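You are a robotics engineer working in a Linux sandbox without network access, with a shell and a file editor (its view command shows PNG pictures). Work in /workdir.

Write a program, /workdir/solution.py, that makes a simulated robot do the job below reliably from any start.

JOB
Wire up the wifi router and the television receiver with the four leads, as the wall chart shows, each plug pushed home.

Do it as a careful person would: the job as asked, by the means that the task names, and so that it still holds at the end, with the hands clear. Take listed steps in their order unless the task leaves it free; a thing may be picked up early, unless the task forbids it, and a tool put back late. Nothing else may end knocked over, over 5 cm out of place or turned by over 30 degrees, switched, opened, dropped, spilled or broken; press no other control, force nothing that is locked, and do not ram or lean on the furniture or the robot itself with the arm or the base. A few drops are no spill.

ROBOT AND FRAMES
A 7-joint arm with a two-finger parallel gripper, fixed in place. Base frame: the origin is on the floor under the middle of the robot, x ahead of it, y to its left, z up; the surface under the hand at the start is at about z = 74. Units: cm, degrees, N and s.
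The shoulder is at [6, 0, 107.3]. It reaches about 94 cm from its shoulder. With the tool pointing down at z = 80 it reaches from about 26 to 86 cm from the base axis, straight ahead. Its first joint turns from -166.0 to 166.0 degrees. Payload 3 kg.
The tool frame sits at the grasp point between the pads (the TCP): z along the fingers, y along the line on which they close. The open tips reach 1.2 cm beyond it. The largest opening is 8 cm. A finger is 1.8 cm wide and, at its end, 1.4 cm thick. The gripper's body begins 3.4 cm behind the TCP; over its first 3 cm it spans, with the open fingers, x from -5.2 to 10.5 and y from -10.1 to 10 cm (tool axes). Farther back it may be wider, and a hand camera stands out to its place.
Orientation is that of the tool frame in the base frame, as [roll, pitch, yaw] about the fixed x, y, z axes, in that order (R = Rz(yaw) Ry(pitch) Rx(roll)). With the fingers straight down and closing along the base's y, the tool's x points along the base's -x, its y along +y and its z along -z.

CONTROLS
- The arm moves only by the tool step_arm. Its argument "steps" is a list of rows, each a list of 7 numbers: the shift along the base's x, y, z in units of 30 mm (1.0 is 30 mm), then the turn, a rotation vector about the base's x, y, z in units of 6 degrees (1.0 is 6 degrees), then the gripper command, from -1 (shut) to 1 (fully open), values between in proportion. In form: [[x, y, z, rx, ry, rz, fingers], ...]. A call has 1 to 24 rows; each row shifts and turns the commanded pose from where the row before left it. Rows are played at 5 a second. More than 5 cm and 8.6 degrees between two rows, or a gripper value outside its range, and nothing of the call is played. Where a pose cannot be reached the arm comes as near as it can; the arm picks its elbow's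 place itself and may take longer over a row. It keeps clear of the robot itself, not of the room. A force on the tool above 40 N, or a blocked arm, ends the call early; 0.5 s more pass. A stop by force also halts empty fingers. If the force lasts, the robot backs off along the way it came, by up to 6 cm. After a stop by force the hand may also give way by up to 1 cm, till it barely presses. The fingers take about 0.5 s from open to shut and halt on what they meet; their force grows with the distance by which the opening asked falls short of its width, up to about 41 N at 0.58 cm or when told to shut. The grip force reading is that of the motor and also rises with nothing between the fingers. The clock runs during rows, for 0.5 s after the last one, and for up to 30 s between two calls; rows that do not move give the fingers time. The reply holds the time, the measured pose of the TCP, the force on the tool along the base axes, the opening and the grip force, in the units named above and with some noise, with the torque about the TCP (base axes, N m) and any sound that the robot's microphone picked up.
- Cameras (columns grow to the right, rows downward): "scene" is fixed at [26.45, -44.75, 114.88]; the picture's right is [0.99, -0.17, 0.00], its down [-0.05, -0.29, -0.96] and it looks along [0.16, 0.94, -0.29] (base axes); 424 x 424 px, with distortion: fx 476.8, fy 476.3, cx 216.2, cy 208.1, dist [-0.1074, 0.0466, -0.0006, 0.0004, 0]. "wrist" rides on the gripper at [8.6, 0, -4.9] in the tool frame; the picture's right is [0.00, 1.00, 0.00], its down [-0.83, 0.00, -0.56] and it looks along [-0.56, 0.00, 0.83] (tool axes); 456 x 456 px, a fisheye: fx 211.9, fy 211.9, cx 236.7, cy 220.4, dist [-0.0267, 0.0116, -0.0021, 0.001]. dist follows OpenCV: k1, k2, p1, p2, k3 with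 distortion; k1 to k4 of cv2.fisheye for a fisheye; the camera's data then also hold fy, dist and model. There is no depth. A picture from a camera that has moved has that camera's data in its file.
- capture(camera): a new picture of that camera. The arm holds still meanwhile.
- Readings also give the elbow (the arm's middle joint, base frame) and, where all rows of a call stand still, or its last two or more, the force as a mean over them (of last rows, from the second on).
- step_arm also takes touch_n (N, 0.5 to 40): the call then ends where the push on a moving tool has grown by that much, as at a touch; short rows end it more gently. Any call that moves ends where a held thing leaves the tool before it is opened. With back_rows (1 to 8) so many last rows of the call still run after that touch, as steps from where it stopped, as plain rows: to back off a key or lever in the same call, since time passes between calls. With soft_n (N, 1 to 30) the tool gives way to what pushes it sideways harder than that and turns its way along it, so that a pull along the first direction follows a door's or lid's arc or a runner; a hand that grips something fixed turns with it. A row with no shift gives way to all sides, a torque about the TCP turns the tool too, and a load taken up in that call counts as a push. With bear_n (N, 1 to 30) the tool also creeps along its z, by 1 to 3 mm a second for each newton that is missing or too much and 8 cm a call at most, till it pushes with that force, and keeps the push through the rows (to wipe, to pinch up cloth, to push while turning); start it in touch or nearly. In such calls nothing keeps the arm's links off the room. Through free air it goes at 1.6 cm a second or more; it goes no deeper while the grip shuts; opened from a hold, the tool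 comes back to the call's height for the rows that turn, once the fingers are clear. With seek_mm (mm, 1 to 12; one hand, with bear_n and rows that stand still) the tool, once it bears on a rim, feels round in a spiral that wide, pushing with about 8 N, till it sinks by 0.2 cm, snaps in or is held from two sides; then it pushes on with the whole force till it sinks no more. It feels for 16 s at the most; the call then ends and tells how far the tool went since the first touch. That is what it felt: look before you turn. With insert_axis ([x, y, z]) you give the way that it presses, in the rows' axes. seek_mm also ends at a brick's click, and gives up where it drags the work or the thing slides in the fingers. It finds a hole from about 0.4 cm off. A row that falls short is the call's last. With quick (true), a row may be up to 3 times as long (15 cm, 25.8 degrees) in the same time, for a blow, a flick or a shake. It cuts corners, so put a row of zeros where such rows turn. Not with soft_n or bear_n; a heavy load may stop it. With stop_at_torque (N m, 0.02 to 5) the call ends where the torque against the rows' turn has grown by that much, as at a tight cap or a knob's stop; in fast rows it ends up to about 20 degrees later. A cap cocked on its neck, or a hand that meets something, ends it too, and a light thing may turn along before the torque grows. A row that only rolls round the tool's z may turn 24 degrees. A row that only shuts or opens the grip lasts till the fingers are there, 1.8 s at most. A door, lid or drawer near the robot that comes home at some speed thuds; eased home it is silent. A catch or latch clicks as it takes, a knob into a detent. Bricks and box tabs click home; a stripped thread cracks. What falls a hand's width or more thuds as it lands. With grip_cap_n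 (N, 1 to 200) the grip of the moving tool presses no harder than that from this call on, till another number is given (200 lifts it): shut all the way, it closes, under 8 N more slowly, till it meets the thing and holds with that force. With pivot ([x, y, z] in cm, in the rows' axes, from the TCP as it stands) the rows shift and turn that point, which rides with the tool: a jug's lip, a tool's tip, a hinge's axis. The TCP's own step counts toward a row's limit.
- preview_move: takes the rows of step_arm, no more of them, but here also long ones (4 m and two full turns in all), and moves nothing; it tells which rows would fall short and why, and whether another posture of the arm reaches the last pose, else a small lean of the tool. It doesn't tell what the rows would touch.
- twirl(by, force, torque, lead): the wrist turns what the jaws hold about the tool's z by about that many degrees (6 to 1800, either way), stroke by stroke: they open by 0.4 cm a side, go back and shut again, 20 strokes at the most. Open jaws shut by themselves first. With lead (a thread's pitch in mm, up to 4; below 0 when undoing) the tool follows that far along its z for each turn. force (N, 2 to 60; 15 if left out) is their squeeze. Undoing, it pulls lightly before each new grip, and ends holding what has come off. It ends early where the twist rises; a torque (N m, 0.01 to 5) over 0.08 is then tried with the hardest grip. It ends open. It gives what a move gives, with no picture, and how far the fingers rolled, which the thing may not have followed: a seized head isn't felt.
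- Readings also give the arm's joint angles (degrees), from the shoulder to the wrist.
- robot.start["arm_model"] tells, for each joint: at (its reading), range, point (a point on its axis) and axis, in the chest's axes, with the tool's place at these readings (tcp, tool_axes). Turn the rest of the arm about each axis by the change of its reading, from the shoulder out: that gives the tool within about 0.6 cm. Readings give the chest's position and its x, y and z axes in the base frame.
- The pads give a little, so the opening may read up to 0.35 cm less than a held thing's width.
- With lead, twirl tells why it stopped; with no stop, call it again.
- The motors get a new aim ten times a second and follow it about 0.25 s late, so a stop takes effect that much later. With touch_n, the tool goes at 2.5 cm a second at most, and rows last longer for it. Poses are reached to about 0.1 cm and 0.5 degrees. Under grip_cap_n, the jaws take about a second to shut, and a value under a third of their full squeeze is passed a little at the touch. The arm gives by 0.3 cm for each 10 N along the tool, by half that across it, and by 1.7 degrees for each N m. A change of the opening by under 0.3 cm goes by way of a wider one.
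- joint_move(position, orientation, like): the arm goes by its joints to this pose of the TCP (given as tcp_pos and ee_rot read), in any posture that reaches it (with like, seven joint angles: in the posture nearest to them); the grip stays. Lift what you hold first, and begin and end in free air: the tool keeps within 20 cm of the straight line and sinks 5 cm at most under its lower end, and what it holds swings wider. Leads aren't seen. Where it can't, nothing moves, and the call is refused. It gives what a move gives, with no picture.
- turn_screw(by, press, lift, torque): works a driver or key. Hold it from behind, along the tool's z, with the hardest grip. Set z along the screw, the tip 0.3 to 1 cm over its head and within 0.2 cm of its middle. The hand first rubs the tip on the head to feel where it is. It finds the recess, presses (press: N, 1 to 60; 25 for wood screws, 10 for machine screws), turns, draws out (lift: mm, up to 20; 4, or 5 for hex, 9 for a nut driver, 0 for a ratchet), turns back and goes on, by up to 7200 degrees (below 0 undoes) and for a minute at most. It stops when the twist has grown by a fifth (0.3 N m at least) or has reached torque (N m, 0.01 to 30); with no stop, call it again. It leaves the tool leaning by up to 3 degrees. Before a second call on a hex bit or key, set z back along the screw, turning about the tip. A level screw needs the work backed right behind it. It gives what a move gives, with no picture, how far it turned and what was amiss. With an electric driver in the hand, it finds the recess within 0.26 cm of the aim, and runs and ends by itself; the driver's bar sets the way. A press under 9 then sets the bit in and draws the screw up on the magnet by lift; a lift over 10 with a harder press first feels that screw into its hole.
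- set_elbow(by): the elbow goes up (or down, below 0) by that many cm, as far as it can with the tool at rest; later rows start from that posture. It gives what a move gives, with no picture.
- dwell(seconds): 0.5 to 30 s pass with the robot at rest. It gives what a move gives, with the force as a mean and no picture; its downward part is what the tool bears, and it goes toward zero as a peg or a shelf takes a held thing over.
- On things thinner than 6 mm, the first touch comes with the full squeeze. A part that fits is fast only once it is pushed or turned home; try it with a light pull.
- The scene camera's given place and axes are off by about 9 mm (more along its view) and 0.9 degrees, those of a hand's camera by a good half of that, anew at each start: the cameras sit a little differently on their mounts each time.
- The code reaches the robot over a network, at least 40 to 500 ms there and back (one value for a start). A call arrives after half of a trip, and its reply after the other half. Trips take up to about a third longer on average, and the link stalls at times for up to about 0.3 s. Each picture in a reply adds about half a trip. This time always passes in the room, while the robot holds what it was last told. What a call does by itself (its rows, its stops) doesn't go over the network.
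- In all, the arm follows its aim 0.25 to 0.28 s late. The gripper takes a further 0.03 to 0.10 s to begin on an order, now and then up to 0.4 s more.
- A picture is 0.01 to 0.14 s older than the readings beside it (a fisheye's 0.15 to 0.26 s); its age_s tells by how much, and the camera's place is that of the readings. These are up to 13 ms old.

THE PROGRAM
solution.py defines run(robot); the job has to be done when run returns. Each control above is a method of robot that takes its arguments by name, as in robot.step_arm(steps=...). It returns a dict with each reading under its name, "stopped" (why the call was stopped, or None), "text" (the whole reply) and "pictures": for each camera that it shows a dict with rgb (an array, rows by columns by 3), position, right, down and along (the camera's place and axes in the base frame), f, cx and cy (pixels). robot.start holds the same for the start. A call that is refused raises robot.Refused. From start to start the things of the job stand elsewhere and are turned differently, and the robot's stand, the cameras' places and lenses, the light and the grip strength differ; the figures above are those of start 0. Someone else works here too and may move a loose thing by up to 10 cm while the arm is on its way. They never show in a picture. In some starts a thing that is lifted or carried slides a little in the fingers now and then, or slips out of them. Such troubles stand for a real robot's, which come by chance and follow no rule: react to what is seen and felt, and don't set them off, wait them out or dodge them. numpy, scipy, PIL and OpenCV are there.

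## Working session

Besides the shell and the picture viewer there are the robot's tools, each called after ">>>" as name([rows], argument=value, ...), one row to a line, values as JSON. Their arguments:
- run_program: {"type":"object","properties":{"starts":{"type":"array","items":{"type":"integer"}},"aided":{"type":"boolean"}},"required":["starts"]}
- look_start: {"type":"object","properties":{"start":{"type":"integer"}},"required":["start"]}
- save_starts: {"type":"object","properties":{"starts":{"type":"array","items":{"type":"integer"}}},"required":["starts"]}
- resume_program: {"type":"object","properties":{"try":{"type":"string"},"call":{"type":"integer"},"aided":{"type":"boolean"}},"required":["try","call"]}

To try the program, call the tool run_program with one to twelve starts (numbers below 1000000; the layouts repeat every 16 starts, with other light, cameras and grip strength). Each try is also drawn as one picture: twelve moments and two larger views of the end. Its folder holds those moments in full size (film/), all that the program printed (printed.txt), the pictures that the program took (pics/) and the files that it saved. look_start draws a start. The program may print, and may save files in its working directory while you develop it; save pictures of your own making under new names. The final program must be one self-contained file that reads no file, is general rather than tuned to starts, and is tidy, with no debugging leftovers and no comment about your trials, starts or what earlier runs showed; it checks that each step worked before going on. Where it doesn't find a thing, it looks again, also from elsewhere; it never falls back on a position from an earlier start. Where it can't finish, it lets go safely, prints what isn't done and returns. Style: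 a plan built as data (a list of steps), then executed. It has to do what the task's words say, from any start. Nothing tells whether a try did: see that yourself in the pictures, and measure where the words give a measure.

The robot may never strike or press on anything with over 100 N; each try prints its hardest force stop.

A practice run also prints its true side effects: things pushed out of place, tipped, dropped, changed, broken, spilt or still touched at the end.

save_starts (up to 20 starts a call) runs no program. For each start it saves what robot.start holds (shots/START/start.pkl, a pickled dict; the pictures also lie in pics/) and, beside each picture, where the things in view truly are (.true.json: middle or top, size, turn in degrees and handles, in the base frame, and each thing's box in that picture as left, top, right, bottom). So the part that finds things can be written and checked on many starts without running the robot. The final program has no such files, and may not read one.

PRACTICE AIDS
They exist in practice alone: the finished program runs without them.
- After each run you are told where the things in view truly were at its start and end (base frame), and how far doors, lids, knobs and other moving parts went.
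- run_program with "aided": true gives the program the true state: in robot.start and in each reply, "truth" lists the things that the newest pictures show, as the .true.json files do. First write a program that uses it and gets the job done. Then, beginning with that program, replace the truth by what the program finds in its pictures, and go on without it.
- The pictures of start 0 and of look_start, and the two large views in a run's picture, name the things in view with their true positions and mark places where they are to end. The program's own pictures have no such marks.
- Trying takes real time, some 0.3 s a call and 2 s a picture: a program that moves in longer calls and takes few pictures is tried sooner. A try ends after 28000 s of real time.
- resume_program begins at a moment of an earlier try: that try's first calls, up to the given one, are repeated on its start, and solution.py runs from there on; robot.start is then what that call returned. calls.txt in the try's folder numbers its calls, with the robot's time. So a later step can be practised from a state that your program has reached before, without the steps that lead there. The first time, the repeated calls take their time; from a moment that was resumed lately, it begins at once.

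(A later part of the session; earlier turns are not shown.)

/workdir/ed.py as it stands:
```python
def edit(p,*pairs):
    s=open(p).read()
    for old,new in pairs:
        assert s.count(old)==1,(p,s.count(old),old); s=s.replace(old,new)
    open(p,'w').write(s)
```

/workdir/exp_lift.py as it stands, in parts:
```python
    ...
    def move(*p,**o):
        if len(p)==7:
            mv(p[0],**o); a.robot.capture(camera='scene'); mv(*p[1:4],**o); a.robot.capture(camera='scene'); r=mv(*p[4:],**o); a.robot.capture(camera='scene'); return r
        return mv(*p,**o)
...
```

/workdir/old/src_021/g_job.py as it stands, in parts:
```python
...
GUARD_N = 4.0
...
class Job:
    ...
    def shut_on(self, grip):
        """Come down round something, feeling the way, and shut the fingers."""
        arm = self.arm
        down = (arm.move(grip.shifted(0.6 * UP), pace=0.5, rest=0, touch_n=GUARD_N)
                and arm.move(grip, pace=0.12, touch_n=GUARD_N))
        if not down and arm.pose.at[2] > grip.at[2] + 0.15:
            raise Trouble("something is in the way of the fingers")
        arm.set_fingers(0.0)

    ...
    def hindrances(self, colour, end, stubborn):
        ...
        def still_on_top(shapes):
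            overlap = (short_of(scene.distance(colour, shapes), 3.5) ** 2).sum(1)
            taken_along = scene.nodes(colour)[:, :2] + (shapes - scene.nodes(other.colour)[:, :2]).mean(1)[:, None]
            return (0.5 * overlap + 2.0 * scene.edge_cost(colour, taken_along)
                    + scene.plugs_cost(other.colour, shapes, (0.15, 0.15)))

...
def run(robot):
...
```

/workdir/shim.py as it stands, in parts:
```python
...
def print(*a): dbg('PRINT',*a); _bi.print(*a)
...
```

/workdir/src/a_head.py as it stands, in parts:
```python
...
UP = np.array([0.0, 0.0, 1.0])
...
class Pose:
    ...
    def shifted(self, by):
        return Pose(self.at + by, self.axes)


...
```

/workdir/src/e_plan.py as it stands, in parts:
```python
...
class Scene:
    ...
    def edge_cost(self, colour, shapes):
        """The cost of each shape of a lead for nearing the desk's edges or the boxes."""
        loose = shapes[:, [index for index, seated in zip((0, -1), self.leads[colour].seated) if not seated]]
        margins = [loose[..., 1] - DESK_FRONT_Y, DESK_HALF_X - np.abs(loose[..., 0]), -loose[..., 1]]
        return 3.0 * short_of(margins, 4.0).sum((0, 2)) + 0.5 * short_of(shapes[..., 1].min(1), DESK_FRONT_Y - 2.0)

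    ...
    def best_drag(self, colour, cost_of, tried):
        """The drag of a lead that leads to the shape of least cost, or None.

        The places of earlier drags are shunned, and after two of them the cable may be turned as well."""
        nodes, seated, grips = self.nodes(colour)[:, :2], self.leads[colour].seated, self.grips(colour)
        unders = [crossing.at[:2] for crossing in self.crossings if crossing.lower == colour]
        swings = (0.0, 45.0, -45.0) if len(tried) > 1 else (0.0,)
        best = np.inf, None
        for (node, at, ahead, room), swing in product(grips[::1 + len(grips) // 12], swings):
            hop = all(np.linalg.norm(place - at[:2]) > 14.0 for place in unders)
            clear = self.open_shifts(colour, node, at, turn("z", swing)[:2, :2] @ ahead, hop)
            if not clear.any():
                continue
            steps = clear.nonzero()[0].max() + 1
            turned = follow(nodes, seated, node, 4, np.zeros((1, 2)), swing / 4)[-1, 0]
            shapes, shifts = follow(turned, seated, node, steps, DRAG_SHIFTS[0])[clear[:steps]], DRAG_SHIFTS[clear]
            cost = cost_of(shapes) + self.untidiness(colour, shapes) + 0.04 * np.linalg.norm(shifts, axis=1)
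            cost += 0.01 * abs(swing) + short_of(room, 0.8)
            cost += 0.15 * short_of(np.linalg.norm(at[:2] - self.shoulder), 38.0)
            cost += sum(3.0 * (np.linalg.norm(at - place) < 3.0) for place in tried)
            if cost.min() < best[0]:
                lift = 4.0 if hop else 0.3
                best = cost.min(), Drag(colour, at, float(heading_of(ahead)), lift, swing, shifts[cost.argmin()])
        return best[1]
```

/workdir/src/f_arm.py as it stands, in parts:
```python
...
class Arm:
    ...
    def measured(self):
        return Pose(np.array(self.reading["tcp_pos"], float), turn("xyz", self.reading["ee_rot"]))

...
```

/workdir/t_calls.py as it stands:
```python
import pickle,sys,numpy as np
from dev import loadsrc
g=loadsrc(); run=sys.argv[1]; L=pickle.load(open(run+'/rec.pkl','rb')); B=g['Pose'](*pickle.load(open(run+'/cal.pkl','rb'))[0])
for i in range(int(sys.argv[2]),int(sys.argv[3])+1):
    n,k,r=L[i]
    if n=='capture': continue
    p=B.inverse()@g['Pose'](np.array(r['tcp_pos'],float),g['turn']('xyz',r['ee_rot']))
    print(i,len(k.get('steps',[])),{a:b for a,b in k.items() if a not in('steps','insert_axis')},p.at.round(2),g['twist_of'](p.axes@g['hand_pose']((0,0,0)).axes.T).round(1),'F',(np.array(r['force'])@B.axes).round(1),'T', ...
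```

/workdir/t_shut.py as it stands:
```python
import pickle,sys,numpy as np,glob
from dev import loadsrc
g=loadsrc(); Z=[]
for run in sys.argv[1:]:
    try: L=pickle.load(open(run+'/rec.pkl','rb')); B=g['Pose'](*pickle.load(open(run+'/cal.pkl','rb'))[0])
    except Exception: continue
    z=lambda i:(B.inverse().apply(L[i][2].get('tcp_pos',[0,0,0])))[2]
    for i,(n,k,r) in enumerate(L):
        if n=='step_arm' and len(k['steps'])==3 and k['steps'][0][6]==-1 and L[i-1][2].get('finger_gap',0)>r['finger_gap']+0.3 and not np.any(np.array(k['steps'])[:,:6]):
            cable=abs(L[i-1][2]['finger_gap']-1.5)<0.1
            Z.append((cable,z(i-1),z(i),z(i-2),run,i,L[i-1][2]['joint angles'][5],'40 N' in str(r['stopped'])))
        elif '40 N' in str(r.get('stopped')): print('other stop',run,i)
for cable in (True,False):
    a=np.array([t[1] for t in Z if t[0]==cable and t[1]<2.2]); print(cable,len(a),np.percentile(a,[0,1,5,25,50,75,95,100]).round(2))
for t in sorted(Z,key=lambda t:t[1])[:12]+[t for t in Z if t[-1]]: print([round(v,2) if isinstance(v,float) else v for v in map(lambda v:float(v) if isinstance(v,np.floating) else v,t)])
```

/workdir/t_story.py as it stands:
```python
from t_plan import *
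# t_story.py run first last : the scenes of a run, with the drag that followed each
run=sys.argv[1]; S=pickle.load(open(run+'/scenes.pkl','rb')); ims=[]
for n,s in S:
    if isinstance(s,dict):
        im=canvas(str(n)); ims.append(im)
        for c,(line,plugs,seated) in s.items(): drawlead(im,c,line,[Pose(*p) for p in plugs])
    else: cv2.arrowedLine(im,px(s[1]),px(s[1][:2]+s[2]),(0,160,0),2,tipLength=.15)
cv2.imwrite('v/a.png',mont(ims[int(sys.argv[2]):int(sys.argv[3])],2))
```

```bash
cd /workdir && python t_calls.py runs/015_start50 290 300; grep -n "29[0-9] \|30[0-9] " runs/015_start50/dbg.txt | cut -c1-200; python t_calls.py runs/021_start150 322 328;  python t_calls.py runs/020_start104 244 250
```

```text
291 9 {} [-23.96  -4.94  16.95] [-0.2  0.2 -0.1] F [ 0.  -0.1 -2. ] T [0.03 0.   0.03] 8.0 None
293 9 {} [-36.08 -19.02  15.95] [-9.9  0.  -0.1] F [0.4 0.6 0.2] T [ 0.02 -0.02 -0.02] 8.0 None
295 22 {} [ 22.17 -25.51   5.26] [ 0.3 -0.3 85.2] F [-0.4  0.7 -0.1] T [ 0.01 -0.01  0.06] 1.49 None
297 11 {'touch_n': 4.0} [ 22.12 -25.34   1.31] [ 0.   0.2 85.2] F [-1.   0.3  0.3] T [ 0.01 -0.02 -0.02] 1.49 stopped in row 10: the force on the tool passed its limit at 40 N (the readings are from after the stop); the commanded pose is now the measured one
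298 3 {} [ 22.12 -25.33   1.3 ] [ 0.   0.2 85.2] F [-0.7 -0.3  0.1] T [-0.01 -0.01 -0.02] 0.3 None
299 15 {'touch_n': 4.0} [ 27.23 -28.48   5.27] [-0.5  1.  85.3] F [-0.8 -1.6  0. ] T [-0.04 -0.    0.  ] 0.3 None
300 4 {'touch_n': 4.0} [ 27.24 -28.48   1.57] [ 0.1  0.1 85.3] F [ 0.5  0.6 -0.3] T [ 0.01 -0.01  0.  ] 0.3 None
29:[294 612s] scene red IN IN | bla IN IN | yel IN IN | blu -7,-16,0.9/61,11,9 21,-12,0.7/54,-2,-0 ['yel>blu']
31:[294 612s] drag ('blue', [22.1, -25.4, 0.7], 85, 4.0, [5.2, -3.0])
32:     ! 297 stopped in row 10: the force on the tool passed its limit at 40 N (the readings are from after the stop); the commanded pose is now the measured one
322 15 {} [ -2.91 -16.     5.51] [-0.1 -0.2 54.9] F [-0.2  0.1  0. ] T [-0.01 -0.02 -0.02] 1.52 None
324 7 {'touch_n': 4.0} [ -3.19 -16.18   1.78] [-0.1 -0.2 54.8] F [0.2 0.4 0.7] T [ 0.01 -0.04  0.01] 1.52 None
325 8 {'touch_n': 4.0} [ -3.2  -16.05   1.18] [-0.1 -0.2 54.9] F [ 1.1  0.6 -0.6] T [ 0.01 -0.    0.01] 1.52 None
326 3 {} [ -3.2  -16.05   1.17] [-0.2 -0.1 54.9] F [-0.2 -0.2  2.8] T [0.01 0.02 0.02] 0.34 None
327 12 {'touch_n': 4.0} [  4.62 -18.17   1.53] [-0.1 -0.2 54.8] F [ 0.4 -0.1 -0.5] T [-0.01 -0.02  0.05] 0.34 None
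328 1 {'touch_n': 4.0} [  4.66 -18.17   1.54] [-0.1 -0.2 54.9] F [-0.5  0.2 -0.9] T [-0.01  0.01  0.02] 0.34 None
244 11 {} [ 16.02 -17.52   5.46] [ 0.1 -0.  -7.7] F [-0.3 -0.  -0.5] T [-0.    0.03 -0.03] 1.52 None
246 7 {'touch_n': 4.0} [ 16.16 -17.42   1.85] [ 0.1 -0.  -7.7] F [-0.5  0.5 -0.2] T [ 0.01 -0.04  0.03] 1.52 None
247 8 {'touch_n': 4.0} [ 16.16 -17.42   1.23] [ 0.   0.  -7.7] F [ 0.8 -0.3  0.1] T [ 0.02  0.01 -0.03] 1.52 None
248 3 {} [ 16.16 -17.42   1.25] [ 0.   0.  -7.7] F [ 0.6 -0.4  0.1] T [-0.02  0.02 -0.01] 0.31 None
249 17 {'touch_n': 4.0} [  4.1  -24.46   1.91] [-6.6 -0.2 -7.6] F [-0.2  0.4  0. ] T [-0.04  0.02  0.  ] 0.31 None
250 1 {'touch_n': 4.0} [  4.23 -24.41   1.68] [ 0.   0.1 -7.7] F [ 0.4  0.3 -0.5] T [-0.01 -0.    0.05] 0.31 None
```

```bash
cd /workdir && python - <<'E'
from ed import edit
edit('src/g_job.py',
("""        down = (arm.move(grip.shifted(0.6 * UP), pace=0.5, rest=0, touch_n=GUARD_N)
                and arm.move(grip, pace=0.12, touch_n=GUARD_N))
""","""        down = arm.move(grip.shifted(0.6 * UP), pace=0.5, touch_n=GUARD_N)
        arm.aim = arm.measured()
        down = down and arm.move(grip, pace=0.12, touch_n=GUARD_N)
"""))
edit('src/e_plan.py',
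("""        The places of earlier drags are shunned, and after two of them the cable may be turned as well.\"\"\"
""","""        A loose lead that lies on top is lifted high, so that its plugs do not hook the one below. The places of
        earlier drags are shunned, and after two of them the cable may be turned as well.\"\"\"
"""),
("""        swings = (0.0, 45.0, -45.0)""","""        on_top = not unders and not any(seated) and any(crossing.upper == colour for crossing in self.crossings)
        swings = (0.0, 45.0, -45.0)"""),
("""                lift = 4.0 if hop else 0.3
""","""                lift = 10.0 if on_top else 4.0 if hop else 0.3
"""))
E
cat > t_taken.py <<'E'
import sys,re
for w in ('2.0','0.5','0.0'):
    src=open('src/g_job.py').read()
    open('src/g_job.py','w').write(src.replace("2.0 * scene.edge_cost(colour, taken_along)",w+" * scene.edge_cost(colour, taken_along)"))
    import subprocess
    try: print(w,subprocess.run('python t_next.py 021_start139:103:black 021_start155:103:black 022_start75:37:black 022_start91:37:black 022_start27:67:black 022_start11:67:black'.split(),capture_output=True,text=True).stdout); subprocess.run(['cp','v/a.png',f'v/w{w}.png'])
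    finally: open('src/g_job.py','w').write(src)
E
python t_taken.py; python -c "
import cv2,numpy as np
cv2.imwrite('v/a.png',np.vstack([cv2.imread('v/w2.0.png'),cv2.imread('v/w0.0.png')]))"
```

```text
2.0 021_start139:103:black ['yel>bla'] end 1 free False [-0.5 12.3  4.1 10.5  6.4  3. ] lean 0.0
     yellow still_on_top (array([ 13.4, -16.9,   0.3]), 10.0, 0.0, array([19.3, -5.2]))
021_start155:103:black ['yel>bla'] end 1 free False [-0.5 12.2  4.1 10.6  6.4  3. ] lean 0.0
     yellow still_on_top (array([ 13.5, -16.9,   0.3]), 10.0, 0.0, array([19.3, -5.2]))
022_start75:37:black ['yel>bla'] end 1 free False [-0.5 12.3  4.  10.6  6.4  3. ] lean 0.0
     yellow still_on_top (array([ 10.7, -19.2,   0.4]), 10.0, 0.0, array([23.2, -6.2]))
022_start91:37:black ['yel>bla'] end 1 free False [-0.5 12.2  4.1 10.6  6.4  3. ] lean 0.0
     yellow still_on_top (array([ 10.6, -19.1,   0.3]), 10.0, 0.0, array([23.2, -6.2]))
022_start27:67:black ['yel>bla'] end 0 free True [ 3.8  9.1  4.5 13.7  6.3  3. ] lean 0.0
     yellow still_on_top (array([ 33.3, -19.5,   0.3]), 10.0, 0.0, array([ 6.9, -4. ]))
022_start11:67:black [] end 0 free True [ 3.8  9.1  4.5 13.7  6.3  3. ] lean 0.0

0.5 021_start139:103:black ['yel>bla'] end 1 free False [-0.5 12.3  4.1 10.5  6.4  3. ] lean 0.0
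     yellow still_on_top (array([ 13.4, -16.9,   0.3]), 10.0, 0.0, array([19.3, -5.2]))
021_start155:103:black ['yel>bla'] end 1 free False [-0.5 12.2  4.1 10.6  6.4  3. ] lean 0.0
     yellow still_on_top (array([ 13.5, -16.9,   0.3]), 10.0, 0.0, array([19.3, -5.2]))
022_start75:37:black ['yel>bla'] end 1 free False [-0.5 12.3  4.  10.6  6.4  3. ] lean 0.0
     yellow still_on_top (array([ 10.7, -19.2,   0.4]), 10.0, 0.0, array([23.2, -6.2]))
022_start91:37:black ['yel>bla'] end 1 free False [-0.5 12.2  4.1 10.6  6.4  3. ] lean 0.0
     yellow still_on_top (array([ 10.6, -19.1,   0.3]), 10.0, 0.0, array([23.2, -6.2]))
022_start27:67:black ['yel>bla'] end 0 free True [ 3.8  9.1  4.5 13.7  6.3  3. ] lean 0.0
     yellow still_on_top (array([ 33.3, -19.5,   0.3]), 10.0, 0.0, array([ 6.9, -4. ]))
022_start11:67:black [] end 0 free True [ 3.8  9.1  4.5 13.7  6.3  3. ] lean 0.0

0.0 021_start139:103:black ['yel>bla'] end 1 free False [-0.5 12.3  4.1 10.5  6.4  3. ] lean 0.0
     yellow still_on_top (array([ 13.4, -16.9,   0.3]), 10.0, 0.0, array([ 19.1, -11. ]))
021_start155:103:black ['yel>bla'] end 1 free False [-0.5 12.2  4.1 10.6  6.4  3. ] lean 0.0
     yellow still_on_top (array([ 13.5, -16.9,   0.3]), 10.0, 0.0, array([ 19.1, -11. ]))
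022_start75:37:black ['yel>bla'] end 1 free False [-0.5 12.3  4.  10.6  6.4  3. ] lean 0.0
     yellow still_on_top (array([ 13.5, -16.9,   0.3]), 10.0, 0.0, array([ 19.1, -11. ]))
022_start91:37:black ['yel>bla'] end 1 free False [-0.5 12.2  4.1 10.6  6.4  3. ] lean 0.0
     yellow still_on_top (array([ 13.4, -16.8,   0.3]), 10.0, 0.0, array([ 19.1, -11. ]))
022_start27:67:black ['yel>bla'] end 0 free True [ 3.8  9.1  4.5 13.7  6.3  3. ] lean 0.0
     yellow still_on_top (array([ 33.3, -19.5,   0.3]), 10.0, 0.0, array([ 6.9, -4. ]))
022_start11:67:black [] end 0 free True [ 3.8  9.1  4.5 13.7  6.3  3. ] lean 0.0
```

View /workdir/v/a.png

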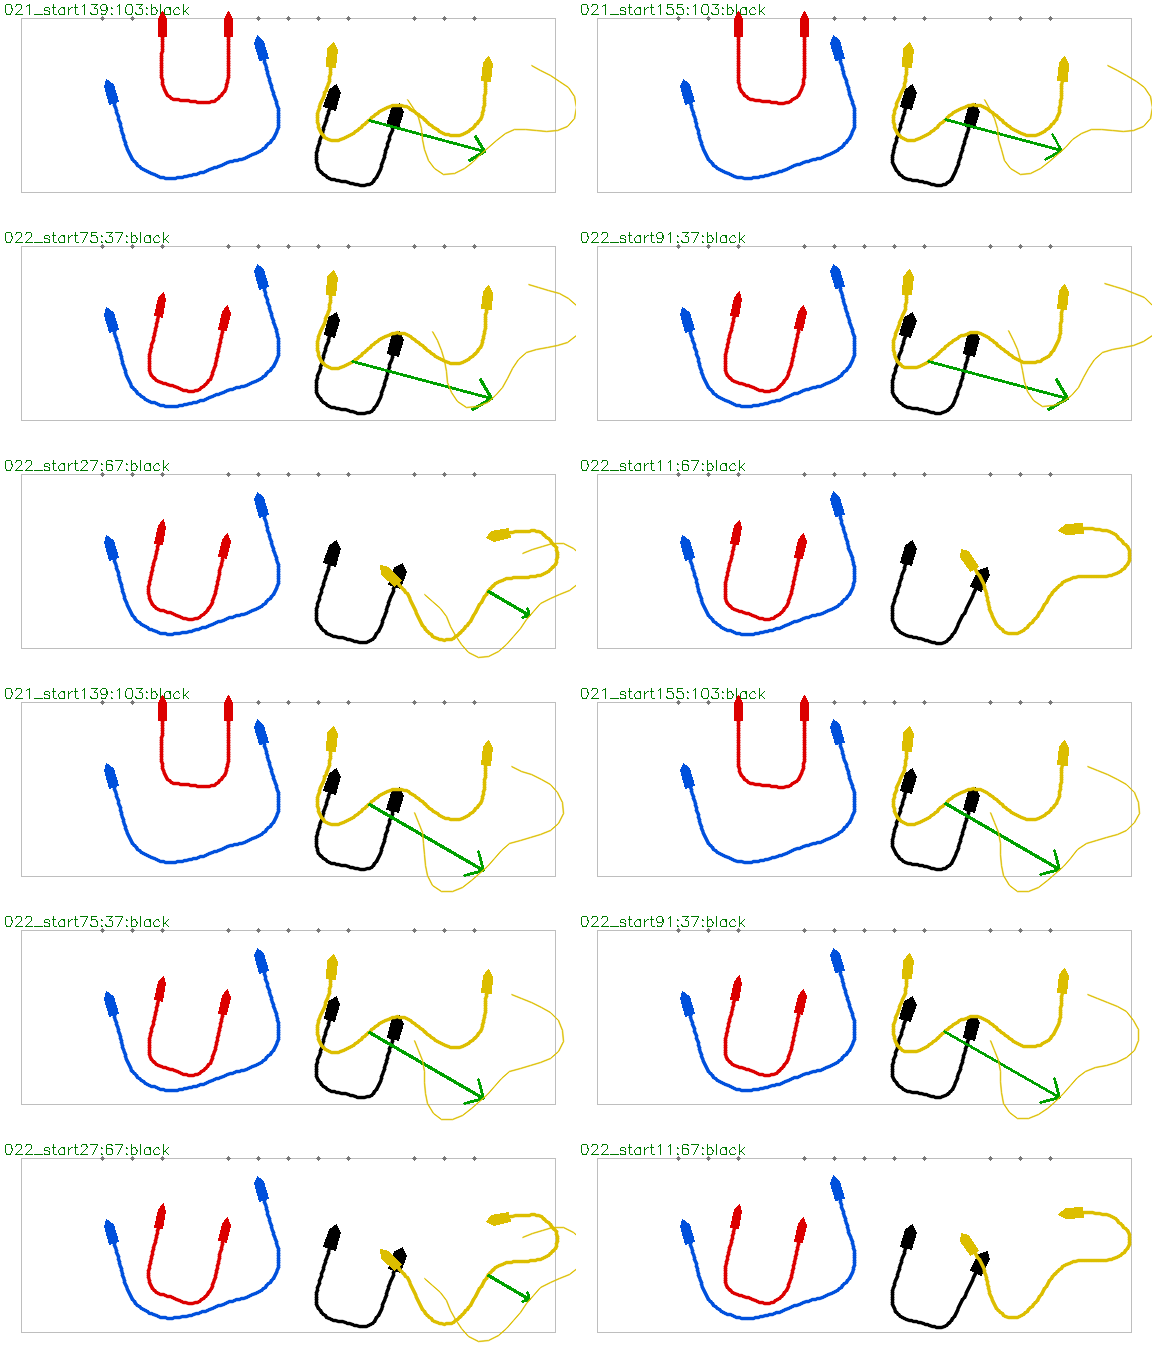

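```bash
cd /workdir && cat src/*.py shim.py > solution.py && python -c "import ast;ast.parse(open('solution.py').read())" && cp -r src old/src_023 && grep -n "taken_along" src/g_job.py
```

```text
180:            taken_along = scene.nodes(colour)[:, :2] + (shapes - scene.nodes(other.colour)[:, :2]).mean(1)[:, None]
181:            return (0.5 * overlap + 2.0 * scene.edge_cost(colour, taken_along)
```

>>> run_program(starts=[187,203,219,235,251,267,142,135,137,140,143,131])

```text
start 187: the program ran to its end; ended at 1203 s after 557 calls; force stops 0; side effects: none; picture: runs/023_start187/film.png
truly, at the start (base frame, cm): yellow lead middle [46.6, 20.7, 74.3]; yellow plug middle [46.3, 35.1, 74.7], turned -50.0 degrees; yellow plug middle [63.0, 15.1, 74.7], turned -50.0 degrees; blue lead middle [21.5, 39.8, 74.3]; blue plug middle [16.0, 56.7, 74.7], turned -29.0 degrees; blue plug middle [38.8, 44.1, 74.7], turned -29.0 degrees; red lead middle [19.2, 43.4, 74.3]; red plug middle [23.4, 52.6, 74.6], turned -57.0 degrees; red plug middle [29.4, 43.4, 74.6], turned -57.0 degrees; black lead middle [36.2, 20.9, 74.3]; black plug middle [41.2, 29.9, 74.6], turned -62.0 degrees; black plug middle [46.4, 20.2, 74.7], turned -62.0 degrees
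truly, at the end (base frame, cm): yellow lead middle [24.4, 51.2, 75.4]; yellow plug middle [22.9, 65.6, 77.6], turned -45.0 degrees; yellow plug middle [41.3, 47.3, 77.6], turned -45.0 degrees; blue lead middle [49.1, 22.4, 75.4]; blue plug middle [48.3, 40.2, 77.6], turned -45.0 degrees; blue plug middle [66.7, 21.8, 77.6], turned -45.0 degrees; red lead middle [27.6, 48.5, 76.8]; red plug middle [29.8, 58.4, 77.7], turned -45.0 degrees; red plug middle [37.6, 50.7, 77.6], turned -45.0 degrees; black lead middle [49.5, 26.8, 76.7]; black plug middle [51.7, 36.5, 77.6], turned -45.0 degrees; black plug middle [59.5, 28.7, 77.6], turned -45.0 degrees
Done: all eight plugs are home.

start 203: the program ran to its end; ended at 809 s after 412 calls; force stops 0; side effects: none; picture: runs/023_start203/film.png
truly, at the start (base frame, cm): yellow lead middle [46.6, 20.7, 74.3]; yellow plug middle [46.3, 35.1, 74.7], turned -50.0 degrees; yellow plug middle [63.0, 15.1, 74.7], turned -50.0 degrees; blue lead middle [21.5, 39.8, 74.3]; blue plug middle [16.0, 56.7, 74.7], turned -29.0 degrees; blue plug middle [38.8, 44.1, 74.7], turned -29.0 degrees; red lead middle [19.2, 43.4, 74.3]; red plug middle [23.4, 52.6, 74.6], turned -57.0 degrees; red plug middle [29.4, 43.4, 74.6], turned -57.0 degrees; black lead middle [36.2, 20.9, 74.3]; black plug middle [41.2, 29.9, 74.6], turned -62.0 degrees; black plug middle [46.4, 20.2, 74.7], turned -62.0 degrees
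truly, at the end (base frame, cm): yellow lead middle [24.4, 51.3, 75.4]; yellow plug middle [22.9, 65.7, 77.6], turned -45.0 degrees; yellow plug middle [41.2, 47.3, 77.6], turned -45.0 degrees; blue lead middle [49.1, 22.4, 75.3]; blue plug middle [48.3, 40.2, 77.5], turned -45.0 degrees; blue plug middle [66.7, 21.8, 77.6], turned -45.0 degrees; red lead middle [27.6, 48.5, 76.5]; red plug middle [29.8, 58.5, 77.6], turned -45.0 degrees; red plug middle [37.6, 50.7, 77.5], turned -45.0 degrees; black lead middle [49.6, 26.6, 76.4]; black plug middle [51.7, 36.5, 77.5], turned -45.0 degrees; black plug middle [59.5, 28.7, 77.6], turned -45.0 degrees
Done: all eight plugs are home.

start 219: the program ran to its end; ended at 1025 s after 508 calls; force stops 0; side effects: none; picture: runs/023_start219/film.png
truly, at the start (base frame, cm): yellow lead middle [46.6, 20.7, 74.3]; yellow plug middle [46.3, 35.1, 74.7], turned -50.0 degrees; yellow plug middle [63.0, 15.1, 74.7], turned -50.0 degrees; blue lead middle [21.5, 39.8, 74.3]; blue plug middle [16.0, 56.7, 74.7], turned -29.0 degrees; blue plug middle [38.8, 44.1, 74.7], turned -29.0 degrees; red lead middle [19.2, 43.4, 74.3]; red plug middle [23.4, 52.6, 74.6], turned -57.0 degrees; red plug middle [29.4, 43.4, 74.6], turned -57.0 degrees; black lead middle [36.2, 20.9, 74.3]; black plug middle [41.2, 29.9, 74.6], turned -62.0 degrees; black plug middle [46.4, 20.2, 74.7], turned -62.0 degrees
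truly, at the end (base frame, cm): yellow lead middle [24.3, 51.2, 75.5]; yellow plug middle [22.9, 65.6, 77.7], turned -45.0 degrees; yellow plug middle [41.2, 47.3, 77.6], turned -45.0 degrees; blue lead middle [49.1, 22.4, 75.4]; blue plug middle [48.3, 40.2, 77.6], turned -45.0 degrees; blue plug middle [66.7, 21.8, 77.6], turned -45.0 degrees; red lead middle [27.6, 48.5, 76.8]; red plug middle [29.8, 58.4, 77.7], turned -45.0 degrees; red plug middle [37.6, 50.7, 77.6], turned -45.0 degrees; black lead middle [49.6, 26.6, 76.5]; black plug middle [51.7, 36.5, 77.6], turned -45.0 degrees; black plug middle [59.5, 28.7, 77.6], turned -45.0 degrees
Done: all eight plugs are home.

start 235: the program ran to its end; ended at 1136 s after 627 calls; force stops 0; side effects: none; picture: runs/023_start235/film.png
truly, at the start (base frame, cm): yellow lead middle [46.6, 20.7, 74.3]; yellow plug middle [46.3, 35.1, 74.7], turned -50.0 degrees; yellow plug middle [63.0, 15.1, 74.7], turned -50.0 degrees; blue lead middle [21.5, 39.8, 74.3]; blue plug middle [16.0, 56.7, 74.7], turned -29.0 degrees; blue plug middle [38.8, 44.1, 74.7], turned -29.0 degrees; red lead middle [19.2, 43.4, 74.3]; red plug middle [23.4, 52.6, 74.6], turned -57.0 degrees; red plug middle [29.4, 43.4, 74.6], turned -57.0 degrees; black lead middle [36.2, 20.9, 74.3]; black plug middle [41.2, 29.9, 74.6], turned -62.0 degrees; black plug middle [46.4, 20.2, 74.7], turned -62.0 degrees
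truly, at the end (base frame, cm): yellow lead middle [8.8, 50.0, 74.1]; yellow plug middle [22.9, 65.7, 77.6], turned -45.0 degrees; yellow plug middle [5.0, 39.8, 58.6], turned -142.0 degrees; blue lead middle [4.9, 50.8, 74.1]; blue plug middle [14.7, 59.7, 74.7], turned -103.0 degrees; blue plug middle [20.3, 41.0, 74.8], turned -88.0 degrees; red lead middle [27.6, 48.5, 76.7]; red plug middle [29.8, 58.5, 77.6], turned -45.0 degrees; red plug middle [37.6, 50.7, 77.6], turned -45.0 degrees; black lead middle [49.6, 26.6, 76.5]; black plug middle [51.7, 36.5, 77.6], turned -45.0 degrees; black plug middle [59.5, 28.7, 77.6], turned -45.0 degrees
Could not connect the yellow lead (router WAN to panel WIFI): cannot make out the yellow lead
Could not connect the blue lead (panel FILMS to receiver LAN): cannot make out the yellow lead
Could not check the red lead (router POWER to panel POWER): cannot make out the yellow lead
Could not check the black lead (panel SCREEN to receiver VIDEO): cannot make out the yellow lead
Could not check the yellow lead (router WAN to panel WIFI): cannot make out the yellow lead
Could not check the blue lead (panel FILMS to receiver LAN): cannot make out the yellow lead
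Not done: the red plug is not seen home in router POWER; the red plug is not seen home in panel POWER; the black plug is not seen home in panel SCREEN; the black plug is not seen home in receiver VIDEO; the yellow plug is not seen home in router WAN; the yellow plug is not seen home in panel WIFI; the blue plug is not seen home in panel FILMS; the blue plug is not seen home in receiver LAN

start 251: the program ran to its end; ended at 998 s after 466 calls; force stops 0; side effects: none; picture: runs/023_start251/film.png
truly, at the start (base frame, cm): yellow lead middle [46.6, 20.7, 74.3]; yellow plug middle [46.3, 35.1, 74.7], turned -50.0 degrees; yellow plug middle [63.0, 15.1, 74.7], turned -50.0 degrees; blue lead middle [21.5, 39.8, 74.3]; blue plug middle [16.0, 56.7, 74.7], turned -29.0 degrees; blue plug middle [38.8, 44.1, 74.7], turned -29.0 degrees; red lead middle [19.2, 43.4, 74.3]; red plug middle [23.4, 52.6, 74.6], turned -57.0 degrees; red plug middle [29.4, 43.4, 74.6], turned -57.0 degrees; black lead middle [36.2, 20.9, 74.3]; black plug middle [41.2, 29.9, 74.6], turned -62.0 degrees; black plug middle [46.4, 20.2, 74.7], turned -62.0 degrees
truly, at the end (base frame, cm): yellow lead middle [24.3, 51.2, 75.4]; yellow plug middle [22.9, 65.7, 77.7], turned -45.0 degrees; yellow plug middle [41.2, 47.3, 77.6], turned -45.0 degrees; blue lead middle [49.1, 22.4, 75.5]; blue plug middle [48.3, 40.2, 77.6], turned -45.0 degrees; blue plug middle [66.7, 21.8, 77.6], turned -45.0 degrees; red lead middle [27.6, 48.5, 76.7]; red plug middle [29.8, 58.5, 77.6], turned -45.0 degrees; red plug middle [37.6, 50.7, 77.6], turned -45.0 degrees; black lead middle [49.6, 26.5, 76.9]; black plug middle [51.7, 36.5, 77.6], turned -45.0 degrees;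 black plug middle [59.5, 28.7, 77.7], turned -45.0 degrees
Done: all eight plugs are home.

start 267: the program ran to its end; ended at 1097 s after 561 calls; force stops 0; side effects: none; picture: runs/023_start267/film.png
truly, at the start (base frame, cm): yellow lead middle [46.6, 20.7, 74.3]; yellow plug middle [46.3, 35.1, 74.7], turned -50.0 degrees; yellow plug middle [63.0, 15.1, 74.7], turned -50.0 degrees; blue lead middle [21.5, 39.8, 74.3]; blue plug middle [16.0, 56.7, 74.7], turned -29.0 degrees; blue plug middle [38.8, 44.1, 74.7], turned -29.0 degrees; red lead middle [19.2, 43.4, 74.3]; red plug middle [23.4, 52.6, 74.6], turned -57.0 degrees; red plug middle [29.4, 43.4, 74.6], turned -57.0 degrees; black lead middle [36.2, 20.9, 74.3]; black plug middle [41.2, 29.9, 74.6], turned -62.0 degrees; black plug middle [46.4, 20.2, 74.7], turned -62.0 degrees
truly, at the end (base frame, cm): yellow lead middle [23.1, 51.2, 76.1]; yellow plug middle [22.9, 65.6, 77.6], turned -44.0 degrees; yellow plug middle [41.2, 47.3, 77.6], turned -45.0 degrees; blue lead middle [48.9, 22.8, 75.4]; blue plug middle [48.3, 40.2, 77.6], turned -45.0 degrees; blue plug middle [66.7, 21.8, 77.6], turned -45.0 degrees; red lead middle [27.7, 48.6, 76.1]; red plug middle [29.8, 58.5, 77.6], turned -45.0 degrees; red plug middle [37.6, 50.7, 77.6], turned -45.0 degrees; black lead middle [49.6, 26.6, 76.7]; black plug middle [51.7, 36.5, 77.6], turned -45.0 degrees; black plug middle [59.5, 28.7, 77.6], turned -45.0 degrees
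Done: all eight plugs are home.

start 142: the program ran to its end; ended at 852 s after 455 calls; force stops 0; side effects: none; picture: runs/023_start142/film.png
truly, at the start (base frame, cm): yellow lead middle [32.4, 26.3, 74.3]; yellow plug middle [31.7, 44.1, 74.7], turned -45.0 degrees; yellow plug middle [50.2, 25.8, 74.7], turned -45.0 degrees; blue lead middle [14.2, 54.8, 74.3]; blue plug middle [13.0, 70.7, 74.7], turned -48.0 degrees; blue plug middle [30.5, 51.6, 74.7], turned -48.0 degrees; red lead middle [8.5, 43.9, 74.3]; red plug middle [14.4, 52.3, 74.7], turned -68.0 degrees; red plug middle [18.6, 42.1, 74.6], turned -68.0 degrees; black lead middle [31.6, 29.2, 74.3]; black plug middle [32.7, 39.4, 74.6], turned -39.0 degrees; black plug middle [41.3, 32.5, 74.6], turned -39.0 degrees; blue face cloth middle [59.5, -7.9, 75.5], its own corners [[53.5, -0.4, 74.3], [61.3, -2.3, 74.1], [68.8, -12.6, 74.3], [50.3, -13.0, 74.1]], 31% lying open
truly, at the end (base frame, cm): yellow lead middle [12.9, 58.5, 75.4]; yellow plug middle [12.3, 76.2, 77.6], turned -45.0 degrees; yellow plug middle [30.6, 57.9, 77.6], turned -45.0 degrees; blue lead middle [39.6, 34.9, 75.4]; blue plug middle [37.7, 50.8, 77.6], turned -45.0 degrees; blue plug middle [56.1, 32.4, 77.6], turned -45.0 degrees; red lead middle [17.0, 59.1, 76.8]; red plug middle [19.2, 69.0, 77.7], turned -45.0 degrees; red plug middle [27.0, 61.3, 77.6], turned -45.0 degrees; black lead middle [38.9, 37.2, 76.9]; black plug middle [41.1, 47.1, 77.6], turned -45.0 degrees; black plug middle [48.9, 39.3, 77.7], turned -45.0 degrees
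Done: all eight plugs are home.

start 135: the program ran to its end; ended at 783 s after 407 calls; force stops 0; side effects: none; picture: runs/023_start135/film.png
truly, at the start (base frame, cm): yellow lead middle [41.7, 11.1, 74.3]; yellow plug middle [41.0, 28.4, 74.7], turned -47.0 degrees; yellow plug middle [60.1, 10.8, 74.7], turned -49.0 degrees; blue lead middle [16.2, 37.6, 74.3]; blue plug middle [14.3, 55.3, 74.7], turned -41.0 degrees; blue plug middle [34.0, 38.4, 74.7], turned -41.0 degrees; red lead middle [22.3, 34.1, 74.3]; red plug middle [18.9, 43.7, 74.6], turned -13.0 degrees; red plug middle [29.6, 41.2, 74.6], turned -13.0 degrees; black lead middle [39.8, 12.5, 74.4]; black plug middle [40.8, 22.5, 74.6], turned -39.0 degrees; black plug middle [49.1, 16.3, 74.6], turned -35.0 degrees; blue face cloth middle [70.1, -25.6, 75.5], its own corners [[64.1, -18.0, 74.3], [71.9, -20.0, 74.1], [79.4, -30.2, 74.3], [60.9, -30.7, 74.1]], 31% lying open; folded yellow t-shirt middle [54.8, -38.0, 77.0], turned -44.0 degrees; folded yellow t-shirt middle [54.8, -37.4, 75.0], turned -46.0 degrees
truly, at the end (base frame, cm): yellow lead middle [23.8, 40.7, 75.4]; yellow plug middle [22.8, 58.6, 77.7], turned -45.0 degrees; yellow plug middle [41.3, 40.2, 77.6], turned -45.0 degrees; blue lead middle [49.1, 15.5, 75.4]; blue plug middle [48.3, 33.1, 77.6], turned -45.0 degrees; blue plug middle [66.7, 14.7, 77.6], turned -45.0 degrees; red lead middle [27.6, 41.4, 76.7]; red plug middle [29.8, 51.4, 77.6], turned -45.0 degrees; red plug middle [37.6, 43.6, 77.6], turned -45.0 degrees; black lead middle [49.6, 19.5, 76.8]; black plug middle [51.7, 29.5, 77.7], turned -45.0 degrees; black plug middle [59.5, 21.7, 77.6], turned -45.0 degrees
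Done: all eight plugs are home.

start 137: the program ran to its end; ended at 837 s after 379 calls; force stops 0; side effects: none; picture: runs/023_start137/film.png
truly, at the start (base frame, cm): yellow lead middle [48.2, 21.8, 74.3]; yellow plug middle [47.8, 39.6, 74.7], turned -46.0 degrees; yellow plug middle [66.0, 21.0, 74.7], turned -46.0 degrees; blue lead middle [25.2, 44.5, 74.3]; blue plug middle [21.3, 61.9, 74.7], turned -34.0 degrees; blue plug middle [42.7, 47.2, 74.7], turned -34.0 degrees; red lead middle [26.6, 49.3, 74.3]; red plug middle [27.9, 59.5, 74.6], turned -40.0 degrees; red plug middle [36.4, 52.4, 74.6], turned -40.0 degrees; black lead middle [50.7, 23.9, 74.3]; black plug middle [54.4, 33.4, 74.6], turned -54.0 degrees; black plug middle [60.9, 24.5, 74.6], turned -54.0 degrees
truly, at the end (base frame, cm): yellow lead middle [30.5, 55.2, 75.4]; yellow plug middle [29.9, 72.7, 77.6], turned -45.0 degrees; yellow plug middle [48.3, 54.3, 77.6], turned -45.0 degrees; blue lead middle [56.3, 29.5, 75.5]; blue plug middle [55.4, 47.3, 77.6], turned -45.0 degrees; blue plug middle [73.8, 28.9, 77.6], turned -45.0 degrees; red lead middle [34.7, 55.6, 76.7]; red plug middle [36.9, 65.5, 77.6], turned -45.0 degrees; red plug middle [44.7, 57.7, 77.6], turned -45.0 degrees; black lead middle [56.7, 33.6, 76.6]; black plug middle [58.8, 43.6, 77.6], turned -45.0 degrees; black plug middle [66.6, 35.8, 77.6], turned -45.0 degrees
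Done: all eight plugs are home.

start 140: the program ran to its end; ended at 842 s after 380 calls; force stops 0; side effects: none; picture: runs/023_start140/film.png
truly, at the start (base frame, cm): yellow lead middle [42.1, 29.4, 74.3]; yellow plug middle [44.6, 47.0, 74.7], turned -55.0 degrees; yellow plug middle [59.5, 25.7, 74.7], turned -55.0 degrees; blue lead middle [16.8, 58.0, 74.3]; blue plug middle [24.9, 73.8, 74.7], turned -74.0 degrees; blue plug middle [32.0, 48.8, 74.7], turned -74.0 degrees; red lead middle [23.3, 54.6, 74.3]; red plug middle [25.8, 64.5, 74.6], turned -47.0 degrees; red plug middle [33.3, 56.5, 74.6], turned -47.0 degrees; black lead middle [47.4, 34.7, 74.3]; black plug middle [50.7, 44.4, 74.6], turned -51.0 degrees; black plug middle [57.6, 35.8, 74.6], turned -51.0 degrees
truly, at the end (base frame, cm): yellow lead middle [27.0, 58.7, 75.4]; yellow plug middle [26.4, 76.3, 77.6], turned -45.0 degrees; yellow plug middle [44.8, 57.9, 77.6], turned -45.0 degrees; blue lead middle [52.7, 33.0, 75.4]; blue plug middle [51.9, 50.8, 77.6], turned -45.0 degrees; blue plug middle [70.3, 32.4, 77.6], turned -45.0 degrees; red lead middle [31.2, 59.1, 76.7]; red plug middle [33.4, 69.1, 77.6], turned -45.0 degrees; red plug middle [41.1, 61.3, 77.6], turned -45.0 degrees; black lead middle [53.1, 37.2, 76.7]; black plug middle [55.2, 47.1, 77.6], turned -45.0 degrees; black plug middle [63.0, 39.3, 77.7], turned -45.0 degrees
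Done: all eight plugs are home.

start 143: the program ran to its end; ended at 682 s after 356 calls; force stops 0; side effects: none; picture: runs/023_start143/film.png
truly, at the start (base frame, cm): yellow lead middle [39.9, 24.6, 74.3]; yellow plug middle [40.8, 41.9, 74.7], turned -50.0 degrees; yellow plug middle [58.7, 22.1, 74.7], turned -58.0 degrees; blue lead middle [12.9, 41.2, 74.2]; blue plug middle [14.3, 58.9, 74.7], turned -52.0 degrees; blue plug middle [30.5, 38.6, 74.7], turned -52.0 degrees; red lead middle [23.2, 44.8, 74.3]; red plug middle [24.0, 55.0, 74.6], turned -37.0 degrees; red plug middle [32.8, 48.4, 74.6], turned -37.0 degrees; black lead middle [36.0, 23.8, 74.6]; black plug middle [43.6, 31.5, 74.6], turned -74.0 degrees; black plug middle [45.3, 19.5, 74.7], turned -82.0 degrees
truly, at the end (base frame, cm): yellow lead middle [19.9, 51.7, 75.5]; yellow plug middle [19.3, 69.2, 77.6], turned -44.0 degrees; yellow plug middle [37.7, 50.8, 77.7], turned -45.0 degrees; blue lead middle [45.5, 26.0, 75.5]; blue plug middle [44.8, 43.7, 77.6], turned -45.0 degrees; blue plug middle [63.1, 25.4, 77.6], turned -45.0 degrees; red lead middle [24.1, 52.1, 76.7]; red plug middle [26.3, 62.0, 77.6], turned -45.0 degrees; red plug middle [34.1, 54.2, 77.6], turned -45.0 degrees; black lead middle [46.0, 30.1, 76.8]; black plug middle [48.2, 40.1, 77.6], turned -45.0 degrees; black plug middle [56.0, 32.3, 77.7], turned -45.0 degrees
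Done: all eight plugs are home.

start 131: the program ran to its end; ended at 738 s after 382 calls; force stops 0; side effects: none; picture: runs/023_start131/film.png
truly, at the start (base frame, cm): yellow lead middle [31.4, 16.3, 74.2]; yellow plug middle [28.7, 33.9, 74.7], turned -38.0 degrees; yellow plug middle [49.1, 17.8, 74.7], turned -38.0 degrees; blue lead middle [5.7, 44.4, 74.3]; blue plug middle [7.2, 62.2, 74.7], turned -52.0 degrees; blue plug middle [23.3, 41.7, 74.7], turned -52.0 degrees; red lead middle [15.2, 46.4, 74.3]; red plug middle [16.1, 56.6, 74.6], turned -38.0 degrees; red plug middle [24.8, 49.8, 74.6], turned -38.0 degrees; black lead middle [37.1, 21.8, 74.3]; black plug middle [37.4, 32.0, 74.6], turned -35.0 degrees; black plug middle [46.5, 25.8, 74.6], turned -35.0 degrees
truly, at the end (base frame, cm): yellow lead middle [12.9, 51.7, 75.4]; yellow plug middle [12.3, 69.2, 77.6], turned -45.0 degrees; yellow plug middle [30.6, 50.8, 77.6], turned -45.0 degrees; blue lead middle [38.5, 26.0, 75.5]; blue plug middle [37.7, 43.7, 77.6], turned -45.0 degrees; blue plug middle [56.1, 25.4, 77.7], turned -45.0 degrees; red lead middle [17.0, 52.1, 76.7]; red plug middle [19.2, 62.0, 77.6], turned -45.0 degrees; red plug middle [27.0, 54.2, 77.7], turned -45.0 degrees; black lead middle [39.0, 30.1, 76.6]; black plug middle [41.1, 40.1, 77.6], turned -45.0 degrees; black plug middle [48.9, 32.3, 77.6], turned -45.0 degrees
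Done: all eight plugs are home.
```

```bash
cd /workdir; cut -c1-230 runs/023_start235/dbg.txt | grep -v "PRINT Could\|PRINT Not" | tail -n +8; python t_story.py runs/023_start235 2 22; python t_shut.py runs/023_* | head -5
```

```text
[103 179s] scene red IN IN | bla 7,-14,0.5/-16,-1,-26 18,-17,0.6/-16,2,16 | yel 7,-7,0.8/-5,1,-1 33,-9,0.8/-6,1,-3 | blu -29,-13,0.8/17,0,9 -4,-5,0.8/15,1,4 ['yel>bla']
   hindered black 1 False move yellow still_on_top [-0.5, 12.2, 4.0, 10.6, 6.4, 3.0]
[103 179s] drag ('yellow', [10.7, -19.1, 0.4], -56, 10.0, 0.0, [23.2, -6.2])
[129 238s] scene red IN IN | bla 7,-14,0.6/-17,0,-19 18,-17,0.5/-17,1,11 | yel 23,-16,0.8/30,1,-1 35,-10,0.8/112,9,7 | blu -30,-13,0.8/17,0,10 -4,-5,0.8/15,1,4 []
[135 249s] plug black 1 [17.9, -17.1] -17.0 err None
[144 275s] push receiver VIDEO True True 2.01 [0.04, 0.22, -0.03]
[162 300s] scene red IN IN | bla 7,-12,0.6/44,1,-16 IN | yel 23,-16,0.8/30,1,-0 35,-10,0.9/112,9,7 | blu -30,-13,0.8/16,-0,9 -4,-5,0.8/15,1,3 []
[168 311s] plug black 0 [6.9, -12.0] 43.0 err None
[177 335s] push panel SCREEN True True 2.0 [0.03, 0.22, -0.01]
[195 360s] scene red IN IN | bla IN IN | yel 23,-16,0.8/30,0,-1 35,-10,0.7/112,10,8 | blu -30,-13,0.8/17,-0,9 -4,-5,0.8/15,1,4 []
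[201 372s] plug yellow 0 [23.0, -15.7] 30.0 err None
[213 422s] push router WAN True True 1.51 [0.01, -0.02, -0.01]
[231 446s] scene red IN IN | bla IN IN | yel IN 1,-16,0.7/-39,1,2 | blu -30,-13,0.8/17,-1,7 -4,-5,0.8/15,1,4 ['yel>blu', 'yel>blu']
   hindered yellow 1 False move yellow still_awkward [-0.7, 8.9, 3.2, 11.1, 4.1, 3.0]
[231 446s] drag ('yellow', [-22.4, -14.9, 0.5], 103, 4.0, 0.0, [-9.7, -2.6])
[256 498s] scene red IN IN | bla IN IN | yel IN -4,-17,0.8/-45,0,-4 | blu -30,-13,0.8/4,-0,9 -5,-5,0.8/-9,1,9 ['yel>blu', 'yel>blu']
   hindered yellow 1 False move blue still_beside [-1.2, 8.8, 3.2, 10.5, 3.5, 3.0]
[256 498s] drag ('blue', [-17.8, -27.1, 0.4], 111, 4.0, 0.0, [-6.0, 0.0])
     posture 280 [92.0, -2.0, -43.0, 152.0, -6.0, 20.0, 9.0] [47.0, -2.0, 2.0, 152.0, -2.0, 20.0, 6.0] None
[284 552s] scene red IN IN | bla IN IN | yel IN -8,-21,0.6/-53,1,-2 | blu -30,-13,0.7/-22,-1,8 -8,-9,0.7/-12,-2,8 ['yel>blu', 'yel>blu']
   hindered yellow 1 False move yellow still_awkward [-1.1, 11.9, 1.7, 6.6, 2.7, 3.0]
[284 552s] drag ('yellow', [-25.5, -13.4, 0.5], 102, 4.0, 0.0, [-9.7, -2.6])
[309 604s] scene red IN IN | bla IN IN | yel IN -9,-20,0.7/-47,3,-3 | blu -30,-13,0.7/-24,1,9 -9,-9,0.7/-17,-1,14 ['yel>blu', 'yel>blu']
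   hindered yellow 1 False move blue still_beside [-1.2, 12.1, 2.1, 7.1, 3.3, 3.0]
[309 604s] drag ('blue', [-24.0, -28.8, 0.5], 100, 4.0, -45.0, [-7.7, 2.1])
[334 655s] scene red IN IN | bla IN IN | yel IN -15,-29,0.8/-68,17,-7 | blu -29,-8,0.7/-44,-0,16 -13,-18,0.8/-24,2,12 ['yel>blu', 'yel>blu']
   hindered yellow 1 False move yellow still_awkward [-1.3, 18.6, -0.3, -1.1, 1.2, 3.0]
[334 655s] drag ('yellow', [-28.6, -15.7, 0.4], 93, 4.0, 0.0, [-12.0, 0.0])
[359 708s] scene red IN IN | bla IN IN | yel IN -17,-29,0.8/-76,24,-2 | blu -29,-8,0.7/-44,-2,16 -13,-18,0.8/-28,2,11 ['yel>blu', 'yel>blu']
   hindered yellow 1 False move blue still_beside [-1.2, 18.7, -0.1, -1.5, 0.2, 3.0]
[359 708s] drag ('blue', [-35.7, -24.7, 0.3], 45, 0.3, 0.0, [-5.8, -1.6])
     posture 502 [84.0, -2.0, -35.0, 152.0, -5.0, 20.0, 8.0] [66.0, -2.0, -16.0, 152.0, -4.0, 20.0, 8.0] None
True 51 [1.23 1.23 1.25 1.32 1.37 1.41 1.46 1.48]
False 93 [1.45 1.45 1.49 1.56 1.59 1.63 1.7  1.8 ]
[True, 1.23, 1.23, 2.01, 'runs/023_start142', 75, 10.6, False]
[True, 1.24, 1.24, 1.97, 'runs/023_start131', 242, 3.7, False]
[True, 1.24, 1.25, 2.01, 'runs/023_start267', 471, 13.0, False]
```

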